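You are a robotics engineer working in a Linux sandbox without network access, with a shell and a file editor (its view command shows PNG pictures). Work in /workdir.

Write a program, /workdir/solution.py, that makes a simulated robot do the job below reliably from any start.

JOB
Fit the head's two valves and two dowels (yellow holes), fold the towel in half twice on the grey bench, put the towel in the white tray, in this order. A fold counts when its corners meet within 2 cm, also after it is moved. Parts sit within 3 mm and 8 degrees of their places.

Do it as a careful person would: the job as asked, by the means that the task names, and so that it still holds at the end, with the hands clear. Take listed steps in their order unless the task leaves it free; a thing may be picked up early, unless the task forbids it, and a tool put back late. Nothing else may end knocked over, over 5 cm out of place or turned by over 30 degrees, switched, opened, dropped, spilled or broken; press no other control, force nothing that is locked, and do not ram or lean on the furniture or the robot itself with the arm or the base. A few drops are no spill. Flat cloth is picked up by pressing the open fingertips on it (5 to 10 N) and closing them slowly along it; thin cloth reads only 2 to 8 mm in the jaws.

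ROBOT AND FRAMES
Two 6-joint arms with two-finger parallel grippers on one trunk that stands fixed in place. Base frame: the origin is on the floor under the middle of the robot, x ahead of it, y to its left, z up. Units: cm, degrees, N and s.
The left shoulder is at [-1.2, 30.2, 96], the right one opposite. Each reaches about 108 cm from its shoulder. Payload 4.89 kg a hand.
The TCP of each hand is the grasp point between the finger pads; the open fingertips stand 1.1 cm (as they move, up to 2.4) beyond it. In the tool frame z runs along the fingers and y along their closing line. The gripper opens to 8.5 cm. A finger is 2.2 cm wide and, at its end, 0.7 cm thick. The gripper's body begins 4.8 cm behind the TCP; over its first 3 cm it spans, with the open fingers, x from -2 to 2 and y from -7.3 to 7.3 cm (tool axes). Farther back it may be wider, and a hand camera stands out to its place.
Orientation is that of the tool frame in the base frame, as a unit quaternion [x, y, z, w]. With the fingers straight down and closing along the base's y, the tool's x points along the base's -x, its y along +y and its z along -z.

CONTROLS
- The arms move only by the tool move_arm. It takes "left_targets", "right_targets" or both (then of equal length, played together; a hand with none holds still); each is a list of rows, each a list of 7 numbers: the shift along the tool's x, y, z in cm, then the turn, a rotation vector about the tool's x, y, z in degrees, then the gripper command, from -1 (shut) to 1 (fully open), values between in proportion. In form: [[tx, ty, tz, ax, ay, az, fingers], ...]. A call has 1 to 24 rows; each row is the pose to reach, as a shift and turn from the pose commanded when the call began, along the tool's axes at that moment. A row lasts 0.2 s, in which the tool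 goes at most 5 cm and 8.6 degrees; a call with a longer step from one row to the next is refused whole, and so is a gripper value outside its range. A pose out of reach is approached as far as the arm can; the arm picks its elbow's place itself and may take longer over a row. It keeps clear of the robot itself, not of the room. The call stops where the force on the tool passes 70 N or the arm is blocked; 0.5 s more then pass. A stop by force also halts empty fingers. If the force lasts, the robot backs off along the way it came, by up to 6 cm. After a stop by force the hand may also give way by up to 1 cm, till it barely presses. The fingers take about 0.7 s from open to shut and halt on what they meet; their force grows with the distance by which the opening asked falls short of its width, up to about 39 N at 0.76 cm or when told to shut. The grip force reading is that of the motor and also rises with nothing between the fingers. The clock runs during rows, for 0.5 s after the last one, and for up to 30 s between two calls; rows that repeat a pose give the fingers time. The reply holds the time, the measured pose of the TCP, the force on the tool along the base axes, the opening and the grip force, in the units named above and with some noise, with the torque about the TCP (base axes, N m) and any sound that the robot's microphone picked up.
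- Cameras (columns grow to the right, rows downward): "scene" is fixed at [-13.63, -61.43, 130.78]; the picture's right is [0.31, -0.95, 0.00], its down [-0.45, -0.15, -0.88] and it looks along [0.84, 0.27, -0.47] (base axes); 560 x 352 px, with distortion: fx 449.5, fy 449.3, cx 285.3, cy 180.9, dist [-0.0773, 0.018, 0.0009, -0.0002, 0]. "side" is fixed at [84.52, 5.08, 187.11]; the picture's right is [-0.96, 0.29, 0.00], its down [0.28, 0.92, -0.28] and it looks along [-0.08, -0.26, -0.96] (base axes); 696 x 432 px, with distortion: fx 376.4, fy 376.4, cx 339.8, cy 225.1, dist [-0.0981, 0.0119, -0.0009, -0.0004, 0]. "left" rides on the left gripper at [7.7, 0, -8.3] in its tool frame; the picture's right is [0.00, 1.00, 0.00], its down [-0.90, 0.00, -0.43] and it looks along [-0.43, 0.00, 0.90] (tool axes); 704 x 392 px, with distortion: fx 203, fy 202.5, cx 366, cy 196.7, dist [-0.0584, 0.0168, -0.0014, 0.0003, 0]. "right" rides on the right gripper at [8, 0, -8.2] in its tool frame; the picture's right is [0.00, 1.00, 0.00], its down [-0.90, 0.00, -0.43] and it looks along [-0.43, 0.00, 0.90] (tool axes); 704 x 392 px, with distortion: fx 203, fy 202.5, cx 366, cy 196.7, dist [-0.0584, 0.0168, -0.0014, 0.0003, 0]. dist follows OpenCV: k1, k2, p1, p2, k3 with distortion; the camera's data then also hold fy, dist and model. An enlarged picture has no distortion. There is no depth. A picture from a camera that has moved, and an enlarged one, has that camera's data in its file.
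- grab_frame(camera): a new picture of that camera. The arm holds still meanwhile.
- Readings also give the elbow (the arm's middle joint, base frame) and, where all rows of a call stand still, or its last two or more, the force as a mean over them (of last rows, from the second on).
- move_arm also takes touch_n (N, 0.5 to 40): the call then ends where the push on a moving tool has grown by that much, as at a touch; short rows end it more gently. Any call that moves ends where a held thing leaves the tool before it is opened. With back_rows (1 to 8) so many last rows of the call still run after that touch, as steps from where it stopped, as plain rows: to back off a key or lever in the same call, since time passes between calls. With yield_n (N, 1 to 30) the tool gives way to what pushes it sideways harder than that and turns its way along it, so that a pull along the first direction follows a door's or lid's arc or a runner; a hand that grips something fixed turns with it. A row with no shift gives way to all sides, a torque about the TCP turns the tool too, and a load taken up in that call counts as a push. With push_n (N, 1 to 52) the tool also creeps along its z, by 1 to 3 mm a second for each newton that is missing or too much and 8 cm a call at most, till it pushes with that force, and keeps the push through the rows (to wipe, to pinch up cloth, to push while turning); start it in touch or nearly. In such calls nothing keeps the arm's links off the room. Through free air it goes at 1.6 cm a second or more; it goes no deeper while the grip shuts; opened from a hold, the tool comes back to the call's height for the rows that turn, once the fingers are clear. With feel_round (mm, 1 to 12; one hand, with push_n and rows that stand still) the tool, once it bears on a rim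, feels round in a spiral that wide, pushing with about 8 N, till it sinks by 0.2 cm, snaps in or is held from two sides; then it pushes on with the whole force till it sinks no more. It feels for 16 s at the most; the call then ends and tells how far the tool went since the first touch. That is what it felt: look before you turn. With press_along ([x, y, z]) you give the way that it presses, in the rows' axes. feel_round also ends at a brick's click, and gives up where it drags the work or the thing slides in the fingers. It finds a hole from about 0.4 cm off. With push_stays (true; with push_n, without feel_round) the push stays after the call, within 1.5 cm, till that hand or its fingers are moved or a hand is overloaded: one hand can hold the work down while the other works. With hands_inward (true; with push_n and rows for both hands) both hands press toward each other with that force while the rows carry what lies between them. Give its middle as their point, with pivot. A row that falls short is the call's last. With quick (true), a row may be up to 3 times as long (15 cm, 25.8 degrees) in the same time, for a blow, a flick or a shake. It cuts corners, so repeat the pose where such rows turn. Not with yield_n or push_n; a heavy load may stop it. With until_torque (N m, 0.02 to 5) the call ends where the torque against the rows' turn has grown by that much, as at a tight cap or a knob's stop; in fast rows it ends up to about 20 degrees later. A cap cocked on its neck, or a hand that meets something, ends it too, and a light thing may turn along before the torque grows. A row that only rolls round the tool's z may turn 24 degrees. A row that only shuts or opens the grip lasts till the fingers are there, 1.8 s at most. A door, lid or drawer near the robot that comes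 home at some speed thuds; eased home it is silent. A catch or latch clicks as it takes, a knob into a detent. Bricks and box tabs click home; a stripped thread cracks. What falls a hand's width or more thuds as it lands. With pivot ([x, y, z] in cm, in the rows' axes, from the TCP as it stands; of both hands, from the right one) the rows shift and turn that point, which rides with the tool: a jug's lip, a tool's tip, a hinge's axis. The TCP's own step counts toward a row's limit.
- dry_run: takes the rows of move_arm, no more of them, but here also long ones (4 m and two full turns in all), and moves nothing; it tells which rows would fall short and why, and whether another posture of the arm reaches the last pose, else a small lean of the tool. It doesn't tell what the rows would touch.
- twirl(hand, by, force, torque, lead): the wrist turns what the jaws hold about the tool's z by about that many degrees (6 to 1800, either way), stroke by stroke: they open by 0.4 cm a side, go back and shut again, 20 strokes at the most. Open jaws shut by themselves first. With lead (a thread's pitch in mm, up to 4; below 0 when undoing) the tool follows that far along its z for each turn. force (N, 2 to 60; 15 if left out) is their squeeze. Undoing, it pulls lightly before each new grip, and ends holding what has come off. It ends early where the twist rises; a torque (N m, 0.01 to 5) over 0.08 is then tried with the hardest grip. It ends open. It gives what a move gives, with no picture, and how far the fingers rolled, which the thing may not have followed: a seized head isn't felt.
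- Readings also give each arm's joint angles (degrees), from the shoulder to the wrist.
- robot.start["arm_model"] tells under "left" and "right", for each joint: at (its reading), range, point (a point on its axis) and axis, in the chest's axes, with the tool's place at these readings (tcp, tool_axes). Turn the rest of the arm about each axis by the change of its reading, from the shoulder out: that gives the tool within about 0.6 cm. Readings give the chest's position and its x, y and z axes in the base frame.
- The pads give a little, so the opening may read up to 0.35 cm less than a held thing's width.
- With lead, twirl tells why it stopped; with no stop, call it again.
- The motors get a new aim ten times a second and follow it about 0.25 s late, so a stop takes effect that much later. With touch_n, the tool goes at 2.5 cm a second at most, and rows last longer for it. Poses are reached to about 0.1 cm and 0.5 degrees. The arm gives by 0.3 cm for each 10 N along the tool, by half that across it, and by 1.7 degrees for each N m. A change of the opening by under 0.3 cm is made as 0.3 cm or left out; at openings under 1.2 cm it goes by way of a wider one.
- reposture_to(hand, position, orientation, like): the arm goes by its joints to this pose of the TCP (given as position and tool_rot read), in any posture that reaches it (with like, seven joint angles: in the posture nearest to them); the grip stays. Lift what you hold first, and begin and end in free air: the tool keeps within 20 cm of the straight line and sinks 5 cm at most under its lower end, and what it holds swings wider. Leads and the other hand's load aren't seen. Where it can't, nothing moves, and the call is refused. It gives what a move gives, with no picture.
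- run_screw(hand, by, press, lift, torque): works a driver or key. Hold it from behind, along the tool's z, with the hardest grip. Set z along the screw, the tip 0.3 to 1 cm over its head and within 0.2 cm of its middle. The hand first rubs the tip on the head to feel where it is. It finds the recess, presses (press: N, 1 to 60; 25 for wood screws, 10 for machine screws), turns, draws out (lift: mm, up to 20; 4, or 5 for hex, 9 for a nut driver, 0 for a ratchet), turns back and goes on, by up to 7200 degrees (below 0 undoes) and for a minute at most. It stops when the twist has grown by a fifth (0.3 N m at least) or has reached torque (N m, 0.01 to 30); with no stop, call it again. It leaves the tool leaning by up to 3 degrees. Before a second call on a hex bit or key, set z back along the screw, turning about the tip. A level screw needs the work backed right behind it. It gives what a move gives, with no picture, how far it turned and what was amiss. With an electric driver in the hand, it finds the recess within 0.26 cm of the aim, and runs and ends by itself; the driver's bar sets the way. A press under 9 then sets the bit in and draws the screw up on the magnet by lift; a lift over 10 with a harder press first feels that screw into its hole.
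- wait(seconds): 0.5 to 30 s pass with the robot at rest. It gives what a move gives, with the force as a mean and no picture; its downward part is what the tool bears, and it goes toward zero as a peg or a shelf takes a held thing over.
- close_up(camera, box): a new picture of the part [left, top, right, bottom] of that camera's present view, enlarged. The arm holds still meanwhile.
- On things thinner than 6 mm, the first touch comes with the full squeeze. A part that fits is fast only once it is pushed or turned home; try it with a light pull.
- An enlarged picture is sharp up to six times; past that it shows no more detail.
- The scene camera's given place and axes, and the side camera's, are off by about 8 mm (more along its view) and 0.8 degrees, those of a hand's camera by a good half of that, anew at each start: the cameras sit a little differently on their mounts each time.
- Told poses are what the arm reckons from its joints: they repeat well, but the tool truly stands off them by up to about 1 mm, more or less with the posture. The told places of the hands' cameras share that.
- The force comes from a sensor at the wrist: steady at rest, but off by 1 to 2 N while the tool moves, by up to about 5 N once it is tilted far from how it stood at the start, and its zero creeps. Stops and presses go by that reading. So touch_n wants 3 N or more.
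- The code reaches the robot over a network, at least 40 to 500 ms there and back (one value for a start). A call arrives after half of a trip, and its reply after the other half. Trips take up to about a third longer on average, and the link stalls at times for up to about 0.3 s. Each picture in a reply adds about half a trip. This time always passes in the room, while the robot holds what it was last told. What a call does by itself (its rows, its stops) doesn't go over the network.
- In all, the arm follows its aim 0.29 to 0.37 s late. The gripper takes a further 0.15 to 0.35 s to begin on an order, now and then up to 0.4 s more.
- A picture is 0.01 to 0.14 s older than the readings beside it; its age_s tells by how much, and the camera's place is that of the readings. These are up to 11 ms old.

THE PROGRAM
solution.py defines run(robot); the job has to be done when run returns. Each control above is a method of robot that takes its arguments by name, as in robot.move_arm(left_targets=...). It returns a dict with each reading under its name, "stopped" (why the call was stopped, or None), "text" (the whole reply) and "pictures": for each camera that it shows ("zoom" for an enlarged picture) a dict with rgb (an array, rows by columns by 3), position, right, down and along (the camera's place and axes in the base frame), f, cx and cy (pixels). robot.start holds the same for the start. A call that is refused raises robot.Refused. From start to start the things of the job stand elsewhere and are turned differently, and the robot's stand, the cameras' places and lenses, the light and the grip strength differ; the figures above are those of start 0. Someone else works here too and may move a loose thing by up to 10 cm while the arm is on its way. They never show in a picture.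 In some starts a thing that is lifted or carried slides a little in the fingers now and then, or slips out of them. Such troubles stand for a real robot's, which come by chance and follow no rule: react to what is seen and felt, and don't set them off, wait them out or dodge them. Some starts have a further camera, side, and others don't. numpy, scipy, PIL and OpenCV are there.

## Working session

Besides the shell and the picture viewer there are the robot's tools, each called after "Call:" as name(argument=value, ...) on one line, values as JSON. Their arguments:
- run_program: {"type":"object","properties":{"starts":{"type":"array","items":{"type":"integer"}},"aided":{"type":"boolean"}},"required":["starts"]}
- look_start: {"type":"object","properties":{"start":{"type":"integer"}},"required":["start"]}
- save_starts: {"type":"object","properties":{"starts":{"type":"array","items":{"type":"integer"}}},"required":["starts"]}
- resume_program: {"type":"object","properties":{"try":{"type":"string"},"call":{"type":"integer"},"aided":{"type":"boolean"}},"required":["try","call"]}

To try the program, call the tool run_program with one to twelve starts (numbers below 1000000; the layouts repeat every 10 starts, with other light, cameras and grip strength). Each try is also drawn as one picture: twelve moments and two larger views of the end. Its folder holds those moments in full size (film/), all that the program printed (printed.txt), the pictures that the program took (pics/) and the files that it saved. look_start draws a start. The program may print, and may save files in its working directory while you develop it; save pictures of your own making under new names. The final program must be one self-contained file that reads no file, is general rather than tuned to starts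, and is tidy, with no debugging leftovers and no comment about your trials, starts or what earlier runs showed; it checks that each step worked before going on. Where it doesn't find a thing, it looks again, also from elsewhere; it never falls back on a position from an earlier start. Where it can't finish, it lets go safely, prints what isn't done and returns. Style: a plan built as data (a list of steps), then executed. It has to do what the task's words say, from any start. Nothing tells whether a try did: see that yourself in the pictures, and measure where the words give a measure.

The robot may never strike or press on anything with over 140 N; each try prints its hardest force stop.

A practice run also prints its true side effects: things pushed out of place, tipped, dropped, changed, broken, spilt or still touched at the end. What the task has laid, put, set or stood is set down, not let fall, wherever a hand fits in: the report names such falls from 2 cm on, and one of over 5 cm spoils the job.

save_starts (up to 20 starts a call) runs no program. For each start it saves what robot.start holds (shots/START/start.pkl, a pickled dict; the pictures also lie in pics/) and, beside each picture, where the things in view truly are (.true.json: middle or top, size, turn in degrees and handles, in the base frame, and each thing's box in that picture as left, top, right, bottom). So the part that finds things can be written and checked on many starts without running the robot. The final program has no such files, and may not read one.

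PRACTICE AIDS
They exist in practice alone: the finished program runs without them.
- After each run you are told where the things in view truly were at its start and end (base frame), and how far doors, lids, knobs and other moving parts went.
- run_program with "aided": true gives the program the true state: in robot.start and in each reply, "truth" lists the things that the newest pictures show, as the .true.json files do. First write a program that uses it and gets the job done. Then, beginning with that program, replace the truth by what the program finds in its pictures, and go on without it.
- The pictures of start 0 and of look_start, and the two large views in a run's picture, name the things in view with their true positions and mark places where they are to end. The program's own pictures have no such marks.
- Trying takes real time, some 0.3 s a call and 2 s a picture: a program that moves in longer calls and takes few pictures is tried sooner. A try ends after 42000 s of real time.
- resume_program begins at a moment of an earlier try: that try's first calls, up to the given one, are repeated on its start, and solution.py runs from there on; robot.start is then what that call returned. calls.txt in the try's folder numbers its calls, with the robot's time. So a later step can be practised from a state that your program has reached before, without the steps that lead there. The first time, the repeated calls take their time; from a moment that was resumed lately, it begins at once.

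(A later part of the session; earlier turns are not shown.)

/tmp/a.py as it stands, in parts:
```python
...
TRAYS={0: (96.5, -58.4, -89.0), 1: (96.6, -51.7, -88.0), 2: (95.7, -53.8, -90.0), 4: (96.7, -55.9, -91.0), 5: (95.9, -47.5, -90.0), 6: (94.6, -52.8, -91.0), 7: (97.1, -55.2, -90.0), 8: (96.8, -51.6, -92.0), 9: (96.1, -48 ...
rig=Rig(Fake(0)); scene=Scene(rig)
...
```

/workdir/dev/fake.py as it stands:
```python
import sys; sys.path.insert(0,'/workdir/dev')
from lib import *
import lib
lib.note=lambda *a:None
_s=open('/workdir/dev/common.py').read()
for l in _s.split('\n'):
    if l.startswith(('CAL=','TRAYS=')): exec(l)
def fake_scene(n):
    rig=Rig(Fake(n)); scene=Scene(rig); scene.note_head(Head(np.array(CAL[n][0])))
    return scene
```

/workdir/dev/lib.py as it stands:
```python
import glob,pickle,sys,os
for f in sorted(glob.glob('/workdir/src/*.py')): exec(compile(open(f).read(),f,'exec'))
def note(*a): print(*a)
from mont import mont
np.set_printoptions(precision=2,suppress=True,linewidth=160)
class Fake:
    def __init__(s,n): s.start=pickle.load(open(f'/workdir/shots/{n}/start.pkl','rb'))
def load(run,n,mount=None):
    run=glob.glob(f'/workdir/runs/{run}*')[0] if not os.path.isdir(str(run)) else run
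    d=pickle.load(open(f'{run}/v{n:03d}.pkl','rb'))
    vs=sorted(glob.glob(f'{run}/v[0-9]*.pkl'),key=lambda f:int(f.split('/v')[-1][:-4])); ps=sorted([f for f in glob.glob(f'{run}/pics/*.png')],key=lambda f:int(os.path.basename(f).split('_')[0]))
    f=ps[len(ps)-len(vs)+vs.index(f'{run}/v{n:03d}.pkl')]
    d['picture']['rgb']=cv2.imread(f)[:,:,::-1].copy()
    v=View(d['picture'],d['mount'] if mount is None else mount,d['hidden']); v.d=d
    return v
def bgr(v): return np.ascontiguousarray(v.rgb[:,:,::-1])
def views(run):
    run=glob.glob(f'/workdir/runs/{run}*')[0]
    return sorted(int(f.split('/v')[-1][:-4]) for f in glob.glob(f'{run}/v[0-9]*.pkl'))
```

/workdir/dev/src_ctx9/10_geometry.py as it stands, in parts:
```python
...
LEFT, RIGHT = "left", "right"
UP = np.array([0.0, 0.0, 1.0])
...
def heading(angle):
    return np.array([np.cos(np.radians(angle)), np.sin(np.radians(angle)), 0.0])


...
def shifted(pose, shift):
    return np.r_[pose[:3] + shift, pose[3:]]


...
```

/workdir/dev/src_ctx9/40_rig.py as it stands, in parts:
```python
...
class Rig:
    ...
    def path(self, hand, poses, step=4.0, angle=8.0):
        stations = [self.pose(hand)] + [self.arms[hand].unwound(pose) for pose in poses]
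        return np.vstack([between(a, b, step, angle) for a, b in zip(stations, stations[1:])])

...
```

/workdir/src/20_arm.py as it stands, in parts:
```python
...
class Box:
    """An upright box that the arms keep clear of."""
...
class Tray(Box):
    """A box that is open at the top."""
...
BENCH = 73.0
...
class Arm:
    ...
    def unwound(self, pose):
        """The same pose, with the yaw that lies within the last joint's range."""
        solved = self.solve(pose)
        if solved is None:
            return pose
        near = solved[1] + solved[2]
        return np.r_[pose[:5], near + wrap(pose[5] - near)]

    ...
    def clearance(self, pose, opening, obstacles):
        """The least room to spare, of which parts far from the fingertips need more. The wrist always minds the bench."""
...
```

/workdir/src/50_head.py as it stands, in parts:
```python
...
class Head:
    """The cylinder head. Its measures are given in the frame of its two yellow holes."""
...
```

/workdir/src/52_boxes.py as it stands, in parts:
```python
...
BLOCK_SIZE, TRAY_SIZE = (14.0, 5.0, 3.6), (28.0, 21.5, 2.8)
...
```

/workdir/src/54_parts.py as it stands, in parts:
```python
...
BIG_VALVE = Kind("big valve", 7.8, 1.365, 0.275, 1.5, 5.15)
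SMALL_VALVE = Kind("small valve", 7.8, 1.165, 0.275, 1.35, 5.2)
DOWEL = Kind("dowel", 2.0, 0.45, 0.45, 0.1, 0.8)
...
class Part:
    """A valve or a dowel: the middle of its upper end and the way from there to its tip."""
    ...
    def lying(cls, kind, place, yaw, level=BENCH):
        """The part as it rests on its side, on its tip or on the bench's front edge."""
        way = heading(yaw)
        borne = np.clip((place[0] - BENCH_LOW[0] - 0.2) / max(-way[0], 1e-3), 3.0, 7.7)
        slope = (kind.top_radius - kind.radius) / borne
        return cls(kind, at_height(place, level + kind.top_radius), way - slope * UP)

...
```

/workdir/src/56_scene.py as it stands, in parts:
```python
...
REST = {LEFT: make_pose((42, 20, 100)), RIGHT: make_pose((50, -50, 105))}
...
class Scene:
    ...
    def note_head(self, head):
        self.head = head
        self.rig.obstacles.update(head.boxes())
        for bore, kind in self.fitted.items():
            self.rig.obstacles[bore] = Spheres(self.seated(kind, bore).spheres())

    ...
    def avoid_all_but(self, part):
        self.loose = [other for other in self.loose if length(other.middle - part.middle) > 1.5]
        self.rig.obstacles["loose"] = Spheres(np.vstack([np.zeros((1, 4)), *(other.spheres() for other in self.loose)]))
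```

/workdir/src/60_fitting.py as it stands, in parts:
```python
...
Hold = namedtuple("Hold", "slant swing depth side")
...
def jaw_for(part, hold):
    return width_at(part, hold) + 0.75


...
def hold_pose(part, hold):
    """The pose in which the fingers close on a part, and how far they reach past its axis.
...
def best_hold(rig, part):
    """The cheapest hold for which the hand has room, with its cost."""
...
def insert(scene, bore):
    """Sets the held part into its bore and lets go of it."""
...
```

View /tmp/m.png

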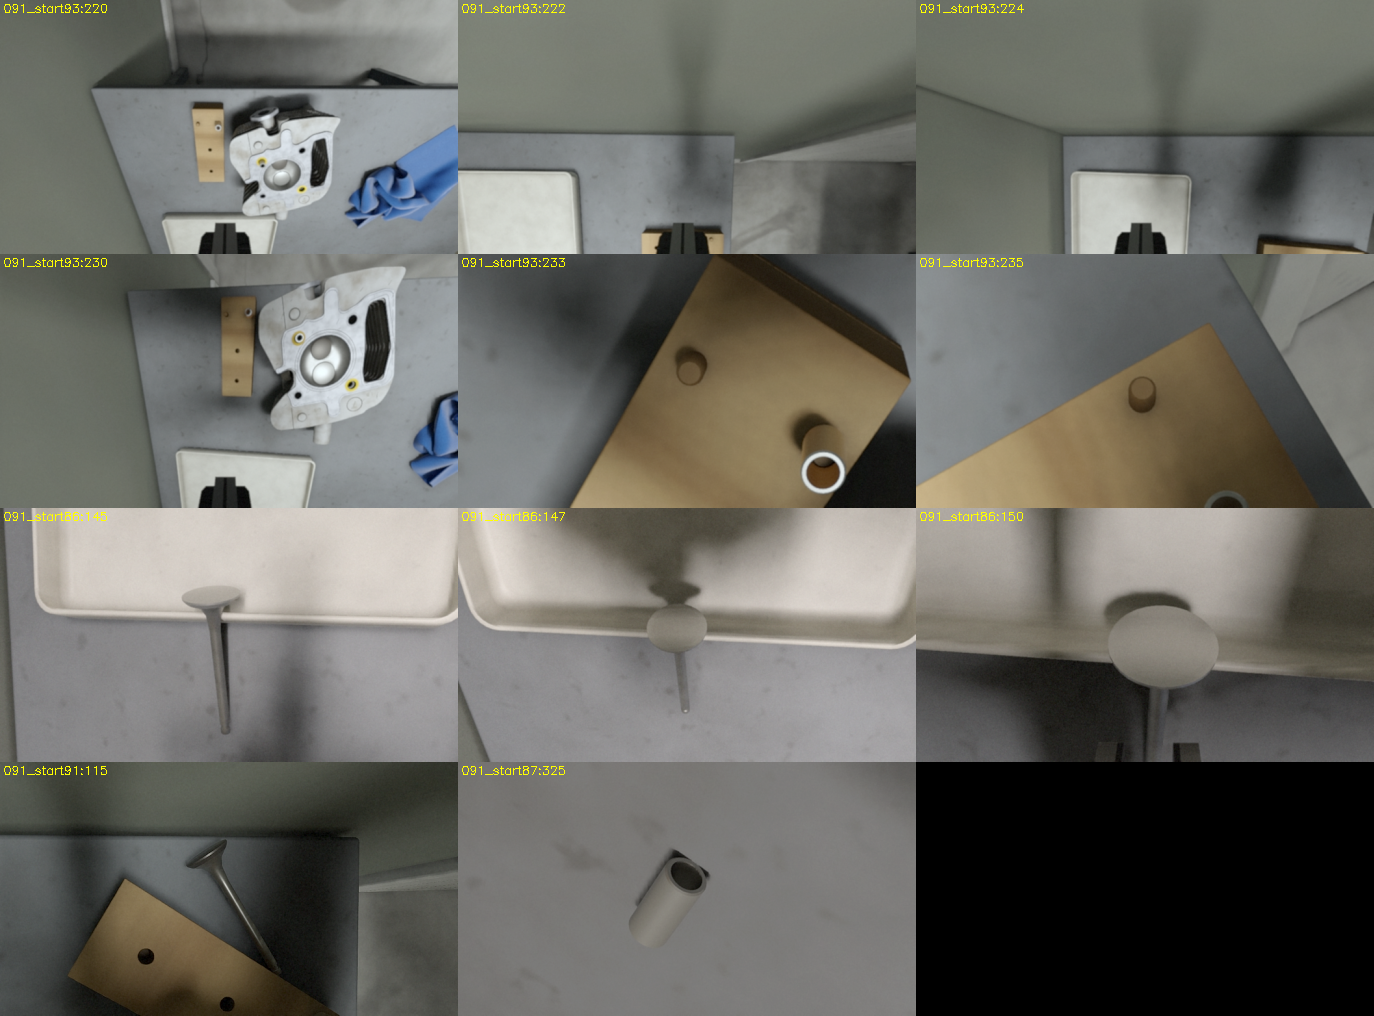

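```bash
cd /workdir && cat >> dev/fake.py <<'E'
def truths(n):
    T={}
    for d in sorted(glob.glob(f'/workdir/runs/091_start[89]{n}'))[:1]:
        for f in sorted(glob.glob(d+'/v0[0-2]*.pkl')):
            for t in pickle.load(open(f,'rb'))['truth'] or []: T.setdefault((t['name'],round(t['centre'][1]) if 'dowel' in t['name'] else 0,'centre' in t),t)
    return [t for t in T.values() if 'centre' in t]
def full_scene(n):
    scene=fake_scene(n); rig=scene.rig; scene.valves={}
    P=rig.P={LEFT:REST[LEFT],RIGHT:REST[RIGHT]}; rig.pose=lambda h:rig.arms[h].unwound(P[h])
    rig.obstacles['tray']=Tray((*TRAYS[n][:2],BENCH+1.4),TRAY_SIZE,TRAYS[n][2])
    for t in truths(n):
        c=np.array(t['centre'])
        if t['name']=='valve block': rig.obstacles['block']=Box((*c[:2],BENCH+1.8),BLOCK_SIZE,t['yaw']+90)
        if 'dowel' in t['name']: scene.loose.append(Part(DOWEL,c+UP,-UP))
        if 'lapped' in t['name']:
            k=BIG_VALVE if 'big' in t['name'] else SMALL_VALVE
            p=scene.valves[k.name[:3]]=Part.lying(k,c-3.87*heading(t['yaw']+90),t['yaw']+90); scene.loose.append(p)
    return scene
E
cat > /tmp/t3.py <<'E'
import sys; sys.path.insert(0,'/workdir/dev')
from fake import *
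scene=full_scene(1); rig=scene.rig; part=scene.valves['sma']; scene.avoid_all_but(part); arm=rig.arms[RIGHT]
print(part.top,part.tip)
R=[]
for slant,swing,side,depth in itertools.product(range(100,156,3),range(-44,45,4),(1,-1),(-0.4,0.5,1.5,1.8,2.3,2.8,3.5,4.2,5)):
    hold=Hold(slant,swing,depth,side); (pose,bite),jaw=hold_pose(part,hold),jaw_for(part,hold)
    if bite < (0.25 if hold.depth < part.kind.shank else 0.15 - 0.6 * abs(heading(hold.slant)[0])): continue
    pose=arm.unwound(pose)
    r={k:round(min(arm.clearance(shifted(pose,z*UP),jaw,[t]) for z in (0,3.5)),2) for k,t in rig.obstacles.items() if k in('side wall','door','block','loose','head','bench')}
    b=r.pop('bench')
    if b>-0.1: R.append((min(r.values()),hold,r,pose.round(1)))
R.sort(key=lambda r:-r[0])
for r in R[:8]: print(r)
print()
for r in [r for r in R if r[1].side==1][:4]: print(r)
print()
for r in [r for r in R if r[1][:2]==(118,-16) and r[1].side==-1][:3]: print(r)
E
python3 /tmp/t3.py; grep -B3 -A1 "blocked" runs/084_start71/log.txt | cut -c1-260 | head -30
```

```text
[ 64.77 -74.07  74.17] [ 64.63 -66.32  73.27]
(0.12, Hold(slant=106, swing=-4, depth=1.8, side=-1), {'side wall': 0.33, 'door': 1.45, 'head': 0.62, 'block': 0.12, 'loose': 0.34}, array([ 64.8, -72.4,  73.7,   4.3, -22.5, -89.3]))
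(0.09, Hold(slant=106, swing=-8, depth=1.8, side=-1), {'side wall': 0.3, 'door': 0.09, 'head': 1.03, 'block': 0.26, 'loose': 0.33}, array([ 64.8, -72.4,  73.7,   8.3, -22.5, -89.7]))
(0.05, Hold(slant=106, swing=0, depth=1.5, side=-1), {'side wall': 0.05, 'door': 2.57, 'head': 0.56, 'block': 0.15, 'loose': 0.31}, array([ 64.7, -72.7,  73.7,   0.4, -22.6, -89. ]))
(0.04, Hold(slant=109, swing=-12, depth=2.3, side=-1), {'side wall': 1.49, 'door': 0.26, 'head': 0.83, 'block': 0.04, 'loose': 0.47}, array([ 64.8, -71.8,  73.8,  12.2, -25.4, -90.3]))
(0.03, Hold(slant=106, swing=-8, depth=2.3, side=-1), {'side wall': 0.81, 'door': 0.37, 'head': 0.67, 'block': 0.03, 'loose': 0.57}, array([ 64.8, -71.9,  73.7,   8.3, -22.5, -89.7]))
(0.03, Hold(slant=106, swing=-4, depth=1.5, side=-1), {'side wall': 0.03, 'door': 1.32, 'head': 0.87, 'block': 0.31, 'loose': 0.24}, array([ 64.8, -72.7,  73.7,   4.3, -22.5, -89.3]))
(0.03, Hold(slant=109, swing=-8, depth=1.8, side=-1), {'side wall': 0.95, 'door': 0.88, 'head': 0.67, 'block': 0.06, 'loose': 0.03}, array([ 64.8, -72.4,  73.7,   8.3, -25.5, -89.9]))
(0.02, Hold(slant=112, swing=-16, depth=1.8, side=-1), {'side wall': 1.64, 'door': 0.22, 'head': 1.27, 'block': 0.22, 'loose': 0.02}, array([ 64.7, -72.3,  73.9,  16. , -28.4, -91.2]))

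(-0.25, Hold(slant=115, swing=-12, depth=2.8, side=1), {'side wall': -0.03, 'door': 2.49, 'head': 2.72, 'block': -0.25, 'loose': -0.08}, array([ 64.7, -71.3,  73.9,  12. , -31.5,  89. ]))
(-0.39, Hold(slant=115, swing=-8, depth=2.8, side=1), {'side wall': -0.04, 'door': 3.25, 'head': 2.18, 'block': -0.39, 'loose': -0.16}, array([ 64.7, -71.3,  73.8,   8.2, -31.5,  89.7]))
(-0.42, Hold(slant=118, swing=-16, depth=1.8, side=1), {'side wall': -0.28, 'door': 2.07, 'head': 3.5, 'block': -0.2, 'loose': -0.42}, array([ 64.7, -72.2,  74. ,  15.6, -34.5,  87.9]))
(-0.46, Hold(slant=118, swing=-12, depth=2.8, side=1), {'side wall': 0.78, 'door': 3.41, 'head': 2.32, 'block': -0.39, 'loose': -0.46}, array([ 64.7, -71.2,  73.9,  11.9, -34.5,  88.7]))

(-0.2, Hold(slant=118, swing=-16, depth=1.8, side=-1), {'side wall': 1.86, 'door': 2.07, 'head': 0.63, 'block': -0.2, 'loose': -0.01}, array([ 64.7, -72.2,  74. ,  15.6, -34.5, -92.1]))
(-0.35, Hold(slant=118, swing=-16, depth=1.5, side=-1), {'side wall': 1.54, 'door': 1.83, 'head': 0.77, 'block': -0.35, 'loose': -0.32}, array([ 64.7, -72.6,  74. ,  15.6, -34.5, -92.1]))
   [40] None {'the right forearm leant on something, up to 24 N': ''}
41 76s last small valve < small [0.16, -0.25, 0.02] tilt 83 83 > 0.6
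41 76s hold 13.22 [118, -16, 1.74, -1]
   [42] stopped in row 1 (right hand): the arm was blocked (forearm on something outside); the commanded pose is now t {'the right forearm leant on something, up to 53 N': '', 'hardest press of base, trunk or arm so far': '33 N', 'stops so far': 1}
42 79s SETBACK Setback('the right hand did not arrive (stopped in row 1 (right hand): the arm was blocked (forearm on something outside); the commanded pose is now the measured one)') 
   [43] None {'hardest press of base, trunk or arm so far': '33 N', 'stops so far': 1}
--
   [133] None {'hardest press of base, trunk or arm so far': '33 N', 'stops so far': 1}
134 273s hold 15.3 [112, -16, 1.86, -1]
   [135] None {'hardest press of base, trunk or arm so far': '33 N', 'stops so far': 1}
   [136] stopped in row 7 (right hand): the arm was blocked (forearm on something outside); the commanded pose is now t {'the right forearm leant on something, up to 72 N': '', 'hardest press of base, trunk or arm so far': '65 N', 'stops so far': 2}
136 286s SETBACK Setback('the right hand did not arrive (stopped in row 7 (right hand): the arm was blocked (forearm on something outside); the commanded pose is now the measured one)') 
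   [137] None {'hardest press of base, trunk or arm so far': '65 N', 'stops so far': 2}
--
   [166] None {'hardest press of base, trunk or arm so far': '65 N', 'stops so far': 2}
   [167] None {'hardest press of base, trunk or arm so far': '65 N', 'stops so far': 2}
168 352s in hand small valve < small [-0.01, -0.05, -0.0] tilt 83 83 > -0.01 0.04 [0.0, 0.1, 0.0, -0.0] [0.14, 0.0, 0.0]
   [169] stopped in row 3 (right hand): the arm was blocked; the commanded pose is now the measured one {'the right forearm leant on something, up to 20 N': '', 'hardest press of base, trunk or arm so far': '65 N', 'stops so far': 3}
169 355s SETBACK Setback('the right hand did not arrive (stopped in row 3 (right hand): the arm was blocked; the commanded pose is now the measured one)') 
   [170] None {'hardest press of base, trunk or arm so far': '65 N', 'stops so far': 3}
170 356s STEP set the second valve into its guide
   [171] stopped in row 3 (right hand): the arm was blocked; the commanded pose is now the measured one {'the right forearm leant on something, up to 24 N': '', 'hardest press of base, trunk or arm so far': '65 N', 'stops so far': 4}
171 358s SETBACK Setback('the right hand did not arrive (stopped in row 3 (right hand): the arm was blocked; the commanded pose is now the measured one)') 
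   [172] None {'hardest press of base, trunk or arm so far': '65 N', 'stops so far': 4}
```

```bash
cd /workdir && cat > /tmp/t4.py <<'E'
import sys; sys.path.insert(0,'/workdir/dev')
from fake import *
import time
def rooms(rig,part,hold):
    arm=rig.arms[RIGHT]; pose=arm.unwound(hold_pose(part,hold)[0]); jaw=jaw_for(part,hold)
    r={k:round(min(arm.clearance(shifted(pose,z*UP),jaw,[t]) for z in (0,3.5)),2) for k,t in rig.obstacles.items() if k!='bench'}
    return {k:v for k,v in r.items() if v<1.2}
def job(n,k,bs=(0,0),hs=(0,0)):
    scene=full_scene(n); rig=scene.rig; part=scene.loose[k]
    b=rig.obstacles['block']; rig.obstacles['block']=Box(b.middle+[*bs,0],BLOCK_SIZE,b.yaw)
    scene.loose=[Part(p.kind,p.top+np.array([*bs,0])*(p.kind==DOWEL),p.axis) for p in scene.loose]
    scene.note_head(Head(scene.head.holes+[*hs,0]))
    scene.avoid_all_but(part); t=time.time(); cost,hold=best_hold(rig,part)
    return (n,part.kind.name,bs,hs,round(cost,1),hold and np.round(hold,1).tolist(),hold and rooms(rig,part,hold),'%.0fs'%(time.time()-t))
if __name__=='__main__':
    from multiprocessing import Pool
    with Pool(2) as p:
        for r in p.starmap(job,eval(sys.argv[1])): print(*r)
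E
python3 /tmp/t4.py "[(n,k) for n in range(10) for k in range(4)]+[(1,1,(0,0),(0,4)),(1,1,(0,3),(0,4)),(1,1,(1.7,2.5),(0,4)),(1,1,(3,0),(0,4)),(1,1,(1.7,2.5),(0,0)),(1,1,(3,0),(0,0))]"
```

```text
0 big valve (0, 0) (0, 0) 1.4 [55.0, 16.0, 2.9, 1.0] {'block': 0.86} 0s
0 small valve (0, 0) (0, 0) 0.5 [55.0, 0.0, 2.8, 1.0] {} 0s
0 dowel (0, 0) (0, 0) 0.5 [0.0, 135.0, 0.4, 1.0] {} 0s
0 dowel (0, 0) (0, 0) 0.5 [0.0, 135.0, 0.4, 1.0] {} 0s
1 big valve (0, 0) (0, 0) 0.9 [55.0, 8.0, 2.9, 1.0] {} 0s
1 small valve (0, 0) (0, 0) 14.3 [106.0, -8.0, 2.0, -1.0] {'side wall': 0.48, 'door': 0.19, 'head': 0.9, 'block': 0.16, 'loose': 0.4} 2s
1 dowel (0, 0) (0, 0) 0.6 [0.0, 180.0, 0.4, 1.0] {'side wall': 0.86, 'loose': 0.96} 0s
1 dowel (0, 0) (0, 0) 0.9 [8.0, 120.0, 0.3, 1.0] {'side wall': 1.16} 0s
2 big valve (0, 0) (0, 0) 15.2 [100.0, -12.0, -0.4, -1.0] {'side wall': 0.18, 'block': 0.16} 2s
2 small valve (0, 0) (0, 0) 11.3 [70.0, 20.0, 2.7, 1.0] {'side wall': 1.19, 'door': 1.12} 0s
2 dowel (0, 0) (0, 0) 0.8 [8.0, 135.0, 0.3, 1.0] {'loose': 1.19} 0s
2 dowel (0, 0) (0, 0) 1.2 [16.0, 105.0, 0.2, 1.0] {} 0s
3 big valve (0, 0) (0, 0) 11.5 [118.0, -16.0, 2.7, 1.0] {'side wall': 0.88} 1s
3 small valve (0, 0) (0, 0) 12.6 [76.0, -8.0, 6.1, 1.0] {'side wall': 0.8, 'block': 0.36} 2s
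3 dowel (0, 0) (0, 0) 0.5 [0.0, 180.0, 0.4, 1.0] {'loose': 1.03} 0s
3 dowel (0, 0) (0, 0) 0.5 [0.0, 180.0, 0.4, 1.0] {'loose': 1.03} 0s
4 big valve (0, 0) (0, 0) 1.1 [55.0, 16.0, 2.9, 1.0] {} 0s
4 small valve (0, 0) (0, 0) 1.1 [55.0, -8.0, 2.8, 1.0] {'loose': 0.64} 0s
4 dowel (0, 0) (0, 0) 0.5 [0.0, 225.0, 0.4, 1.0] {} 0s
4 dowel (0, 0) (0, 0) 0.5 [0.0, 225.0, 0.4, 1.0] {} 0s
5 big valve (0, 0) (0, 0) 1.6 [55.0, 16.0, 2.9, 1.0] {'head': 0.51} 0s
5 small valve (0, 0) (0, 0) 0.5 [55.0, 0.0, 2.8, 1.0] {} 0s
5 dowel (0, 0) (0, 0) 0.8 [8.0, 135.0, 0.3, 1.0] {} 0s
5 dowel (0, 0) (0, 0) 1.2 [16.0, 120.0, 0.2, 1.0] {'side wall': 1.04} 0s
6 big valve (0, 0) (0, 0) 11.5 [118.0, 0.0, 5.2, 1.0] {} 1s
6 small valve (0, 0) (0, 0) 11.0 [88.0, -4.0, 2.3, 1.0] {'door': 1.0} 0s
6 dowel (0, 0) (0, 0) 1.2 [16.0, 120.0, 0.2, 1.0] {} 0s
6 dowel (0, 0) (0, 0) 1.7 [24.0, 120.0, 0.1, 1.0] {'side wall': 0.75, 'loose': 1.14} 0s
7 big valve (0, 0) (0, 0) 10.6 [94.0, 0.0, 2.2, 1.0] {} 0s
7 small valve (0, 0) (0, 0) 10.5 [82.0, 0.0, 2.5, 1.0] {} 0s
7 dowel (0, 0) (0, 0) 1.0 [8.0, 60.0, 0.3, 1.0] {'side wall': 1.1, 'door': 1.11} 0s
7 dowel (0, 0) (0, 0) 1.5 [16.0, 75.0, 0.2, -1.0] {} 0s
8 big valve (0, 0) (0, 0) 1.7 [55.0, 16.0, 2.9, 1.0] {'block': 1.06, 'loose': 0.57} 0s
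8 small valve (0, 0) (0, 0) 10.9 [94.0, 0.0, 2.2, 1.0] {} 0s
8 dowel (0, 0) (0, 0) 0.5 [0.0, 135.0, 0.4, 1.0] {} 0s
8 dowel (0, 0) (0, 0) 0.9 [8.0, 105.0, 0.3, 1.0] {} 0s
9 big valve (0, 0) (0, 0) 14.2 [82.0, -20.0, 4.5, 1.0] {'side wall': 0.41, 'block': 0.15, 'loose': 0.2} 2s
9 small valve (0, 0) (0, 0) 6.9 [55.0, -16.0, 2.8, 1.0] {'head': 0.76, 'block': 0.08} 0s
9 dowel (0, 0) (0, 0) 0.5 [0.0, 225.0, 0.4, 1.0] {} 0s
9 dowel (0, 0) (0, 0) 1.0 [8.0, 60.0, 0.3, 1.0] {} 0s
1 small valve (0, 0) (0, 4) 14.3 [106.0, -8.0, 2.0, -1.0] {'side wall': 0.48, 'door': 0.19, 'block': 0.16, 'loose': 0.4} 2s
1 small valve (0, 3) (0, 4) 12.7 [100.0, -4.0, 4.1, -1.0] {'side wall': 0.36, 'block': 0.88, 'loose': 0.94} 2s
1 small valve (1.7, 2.5) (0, 4) 12.5 [106.0, -8.0, 4.0, -1.0] {'loose': 0.51} 2s
1 small valve (3, 0) (0, 4) 11.8 [112.0, -12.0, 1.9, -1.0] {'door': 0.86, 'loose': 1.1} 1s
1 small valve (1.7, 2.5) (0, 0) 12.8 [112.0, -8.0, 3.9, 1.0] {'side wall': 0.28, 'block': 0.94, 'loose': 0.49} 2s
1 small valve (3, 0) (0, 0) 11.9 [112.0, -12.0, 1.9, -1.0] {'door': 0.86, 'head': 0.75, 'loose': 1.1} 1s
```

```bash
cd /workdir && ls && wc -l src/*.py && cat src/54_parts.py
```

```text
__pycache__
build.sh
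dev
pics
runs
shots
solution.py
src
start0
   115 src/10_geometry.py
   144 src/20_arm.py
    74 src/30_view.py
   258 src/40_rig.py
   125 src/50_head.py
    78 src/52_boxes.py
   176 src/54_parts.py
   121 src/56_scene.py
   406 src/60_fitting.py
   117 src/70_cloth.py
   250 src/80_folding.py
   448 src/84_towel.py
    62 src/90_plan.py
  2374 total
# ---------------------------------------------------------------- finding valves and dowels

Kind = namedtuple("Kind", "name length top_radius radius shank sunk")
BIG_VALVE = Kind("big valve", 7.8, 1.365, 0.275, 1.5, 5.15)
SMALL_VALVE = Kind("small valve", 7.8, 1.165, 0.275, 1.35, 5.2)
DOWEL = Kind("dowel", 2.0, 0.45, 0.45, 0.1, 0.8)
VALVES = (BIG_VALVE, SMALL_VALVE)


class Part:
    """A valve or a dowel: the middle of its upper end and the way from there to its tip."""

    def __init__(self, kind, top, axis):
        self.kind, self.top, self.axis = kind, np.asarray(top, float), unit(axis)
        self.middle, self.tip = self.at(kind.length / 2), self.at(kind.length)

    @classmethod
    def lying(cls, kind, place, yaw, level=BENCH):
        """The part as it rests on its side, on its tip or on the bench's front edge."""
        way = heading(yaw)
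        borne = np.clip((place[0] - BENCH_LOW[0] - 0.2) / max(-way[0], 1e-3), 3.0, 7.7)
        slope = (kind.top_radius - kind.radius) / borne
        return cls(kind, at_height(place, level + kind.top_radius), way - slope * UP)

    @classmethod
    def standing(cls, kind, place, level=BENCH):
        """The part as it stands on end, a valve on its face."""
        if kind in VALVES:
            return cls(kind, at_height(place, level), UP)
        return cls(kind, at_height(place, level + kind.length), -UP)

    def at(self, depth):
        return self.top + np.multiply.outer(depth, self.axis)

    def carried(self, start, end):
        """The part after the hand that holds it has gone from one pose to another."""
        change = axes_of(end) @ axes_of(start).T
        return Part(self.kind, end[:3] + change @ (self.top - start[:3]), change @ self.axis)

    def across(self, eye):
        side = unit(cross(self.axis, self.middle - eye))
        return side, cross(side, self.axis)

    def spheres(self):
        kind, (side, far) = self.kind, self.across(self.middle + [1.0, 2.0, 9.0])
        ring = circle(np.zeros(3), kind.top_radius - kind.radius, 10)[:, :2] @ [side, far]
        points = np.vstack([self.at(np.arange(0.3, kind.length, 0.6)), self.at(0.2) + ring])
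        return np.c_[points, np.full(len(points), kind.radius)]

    def edges(self, eye):
        """For the shank, the top and the tip, points on the edges that show from the eye and their directions."""
        kind, (side, far) = self.kind, self.across(eye)
        shank = self.at(np.linspace(kind.shank, kind.length - 0.2, 10))
        outward, around = COMPASS @ [side, far], COMPASS @ [far, -side]
        end = slice(3, 10) if (self.tip - eye) @ self.axis < 0 else slice(15, 22)
        return [(np.vstack([shank + kind.radius * side, shank - kind.radius * side]), self.axis),
                (self.at(0.02) + kind.top_radius * outward, around),
                (self.tip + 0.95 * kind.radius * outward[end], around[end])]


COMPASS = circle(np.zeros(3), 1.0, 24)[:, :2]


def edge_field(shade, sigma, free):
    """For each pixel the cosine and sine of twice its gradient's angle, faded where it is weak, and whether it counts."""
    right, down = (cv2.Sobel(shade, -1, *order) * (sigma / 8) for order in ((1, 0), (0, 1)))
    weight = free / ((right ** 2 + down ** 2).mean(axis=2) + 0.015 ** 2)
    return np.dstack([(right ** 2 - down ** 2).mean(axis=2) * weight, (2 * right * down).mean(axis=2) * weight, free])


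class Edges:
    """The edges in some views, at a blur in cm as seen at a place; weights tell how much a thing's edges count."""

    def __init__(self, views, place, blur, weights=(1.0, 1.0, 0.2)):
        self.views, self.weights, self.fields = views, weights, []
        for view in views:
            sigma = max(0.8, blur * view.focal[0] / length(place - view.place))
            self.fields.append(edge_field(np.log(view.smooth(sigma) + 12), sigma, view.open_part()))

    def agreement(self, thing):
        """How well each of a thing's edges shows, from -1 to 1."""
        sums = []
        for view, field in zip(self.views, self.fields):
            edges = thing.edges(view.place)
            points = np.vstack([points for points, _ in edges])
            x, y = (view.project(np.vstack([points + 0.02 * way for points, way in edges])) - view.project(points)).T
            values = view.sample(field, points)
            match = (values[:, 0] * (y * y - x * x) - values[:, 1] * 2 * x * y) / (x * x + y * y + 1e-12)
            firsts = np.cumsum([0] + [len(points) for points, _ in edges[:-1]])
            sums.append(np.add.reduceat([match, values[:, 2] + 0.3 / len(self.views)], firsts, axis=1))
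        return np.divide(*np.sum(sums, axis=0))

    def score(self, thing):
        agreement = self.agreement(thing)
        weights = np.ones(len(agreement)) if self.weights is None else np.array(self.weights)
        return (2 * np.average(agreement, weights=weights) + agreement[weights >= 1].min()) / 3

    def fit(self, make, start, steps):
        values, score = climb(lambda values: self.score(make(values)), start, steps)
        return make(values), score

    def fit_lying(self, part, step):
        level = part.top[2] - part.kind.top_radius
        return self.fit(lambda values: Part.lying(part.kind, values, values[2], level),
                        (*part.top[:2], bearing(part.axis)), (step, step, 120 * step / part.kind.length))

    def fit_standing(self, part, step):
        return self.fit(lambda values: Part(part.kind, at_height(values, part.top[2]), part.axis),
                        part.top[:2], (step, step))


def charted_edges(views, z):
    """A chart of the bench, and the edges that the views show on it at this height."""
    chart, field = Chart(BENCH_LOW - [6, 2], BENCH_HIGH, 8), np.zeros(3)
    for view in views:
        shade = chart.draw(view, np.log(view.smooth(0.6) + 12), z)
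        free = ndimage.binary_erosion(chart.draw(view, view.open_part(), z) > 0.99, iterations=2)
        field = field + edge_field(cv2.GaussianBlur(shade, (0, 0), 0.6), 1.0, free)
    return chart, (field[..., :2] / (field[..., 2:] + 0.7)).astype(np.float32)


def filtered(image, kernel):
    return cv2.filter2D(image.astype(np.float32), -1, kernel, borderType=cv2.BORDER_CONSTANT)


def peaks(chart, values, support, apart, count):
    """The cells, on the support if there is one, that have the highest values and lie this far apart."""
    values, cells = values.copy(), []
    if support:
        values[support.distance(at_height(chart.places, BENCH + 0.2)) > 0] = 0
    while len(cells) < count and values.max() > 0.1:
        cells.append(np.unravel_index(values.argmax(), values.shape))
        values[np.linalg.norm(chart.places - chart.places[cells[-1]], axis=-1) < apart] = 0
    return cells


def shanks(views, kind, level, support):
    """The middles and bearings of pairs of edges on a level surface that look like the shank of this kind."""
    chart, field = charted_edges(views, level + 0.6)
    offsets, span = Chart((-9, -9), (9.1, 9.1), chart.scale).places, 0.85 * (kind.length - kind.shank)
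    answers, yaws = [], np.arange(0, 180, 4.0)
    for yaw in yaws:
        match = field @ heading(-2 * yaw)[:2]
        along, off = np.abs(offsets @ heading(yaw)[:2]), offsets @ heading(yaw + 90)[:2]
        course = (along < span / 2) - 0.6 * (np.abs(along - span / 2 - 2.5 - span / 4) < span / 4)
        lines = [np.exp(-((off - side * 0.9 * kind.radius) / 0.12) ** 2) * course for side in (-1, 1)]
        answers.append(np.minimum(*(filtered(match, line / line.clip(0).sum()) for line in lines)))
    return [(chart.places[cell], yaws[np.argmax([answer[cell] for answer in answers])])
            for cell in peaks(chart, np.max(answers, axis=0), support, 0.6 * span, 24)]


def rims(views, kind, level, support):
    """The middles of round edges that look like the rim of a part of this kind that stands on a level surface."""
    chart, field = charted_edges(views, Part.standing(kind, BENCH_LOW, level).top[2])
    x, y = np.moveaxis(Chart((-2, -2), (2.1, 2.1), chart.scale).places, -1, 0)
    ring, twice = np.exp(-((np.hypot(x, y) - kind.top_radius) / 0.2) ** 2), 2 * np.arctan2(y, x)
    answer = filtered(field[..., 1], ring * np.sin(twice)) - filtered(field[..., 0], ring * np.cos(twice))
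    return [chart.places[cell] for cell in peaks(chart, answer / ring.sum(), support, 2.0, 10)]


def find_parts(views, kind, level, support=None):
    """The parts like this kind that may lie or stand on a level surface, with their scores, best first."""
    edges = Edges(views, at_height((BENCH_LOW + BENCH_HIGH) / 2, level), 0.1)
    found = [edges.fit_standing(Part.standing(kind, middle, level), 0.2) for middle in rims(views, kind, level, support)]
    for (middle, yaw), flip in itertools.product(shanks(views, kind, level, support), (0, 180)):
        guesses = [Part.lying(kind, middle - share * kind.length * heading(yaw + flip)[:2], yaw + flip, level)
                   for share in np.arange(0.3, 0.9, 0.03)]
        found.append(edges.fit_lying(max(guesses, key=edges.score), 0.2))
    distinct = []
    for part, score in sorted(found, key=lambda fit: -fit[1]):
        if (np.all((BENCH_LOW + 0.3 < part.top[:2]) & (part.top[:2] < BENCH_HIGH - 0.3))
                and all(Spheres(other.spheres()).distance(part.spheres()[:, :3]).min() > 0.1 for other, _ in distinct)):
            distinct.append((part, score))
    return distinct
```

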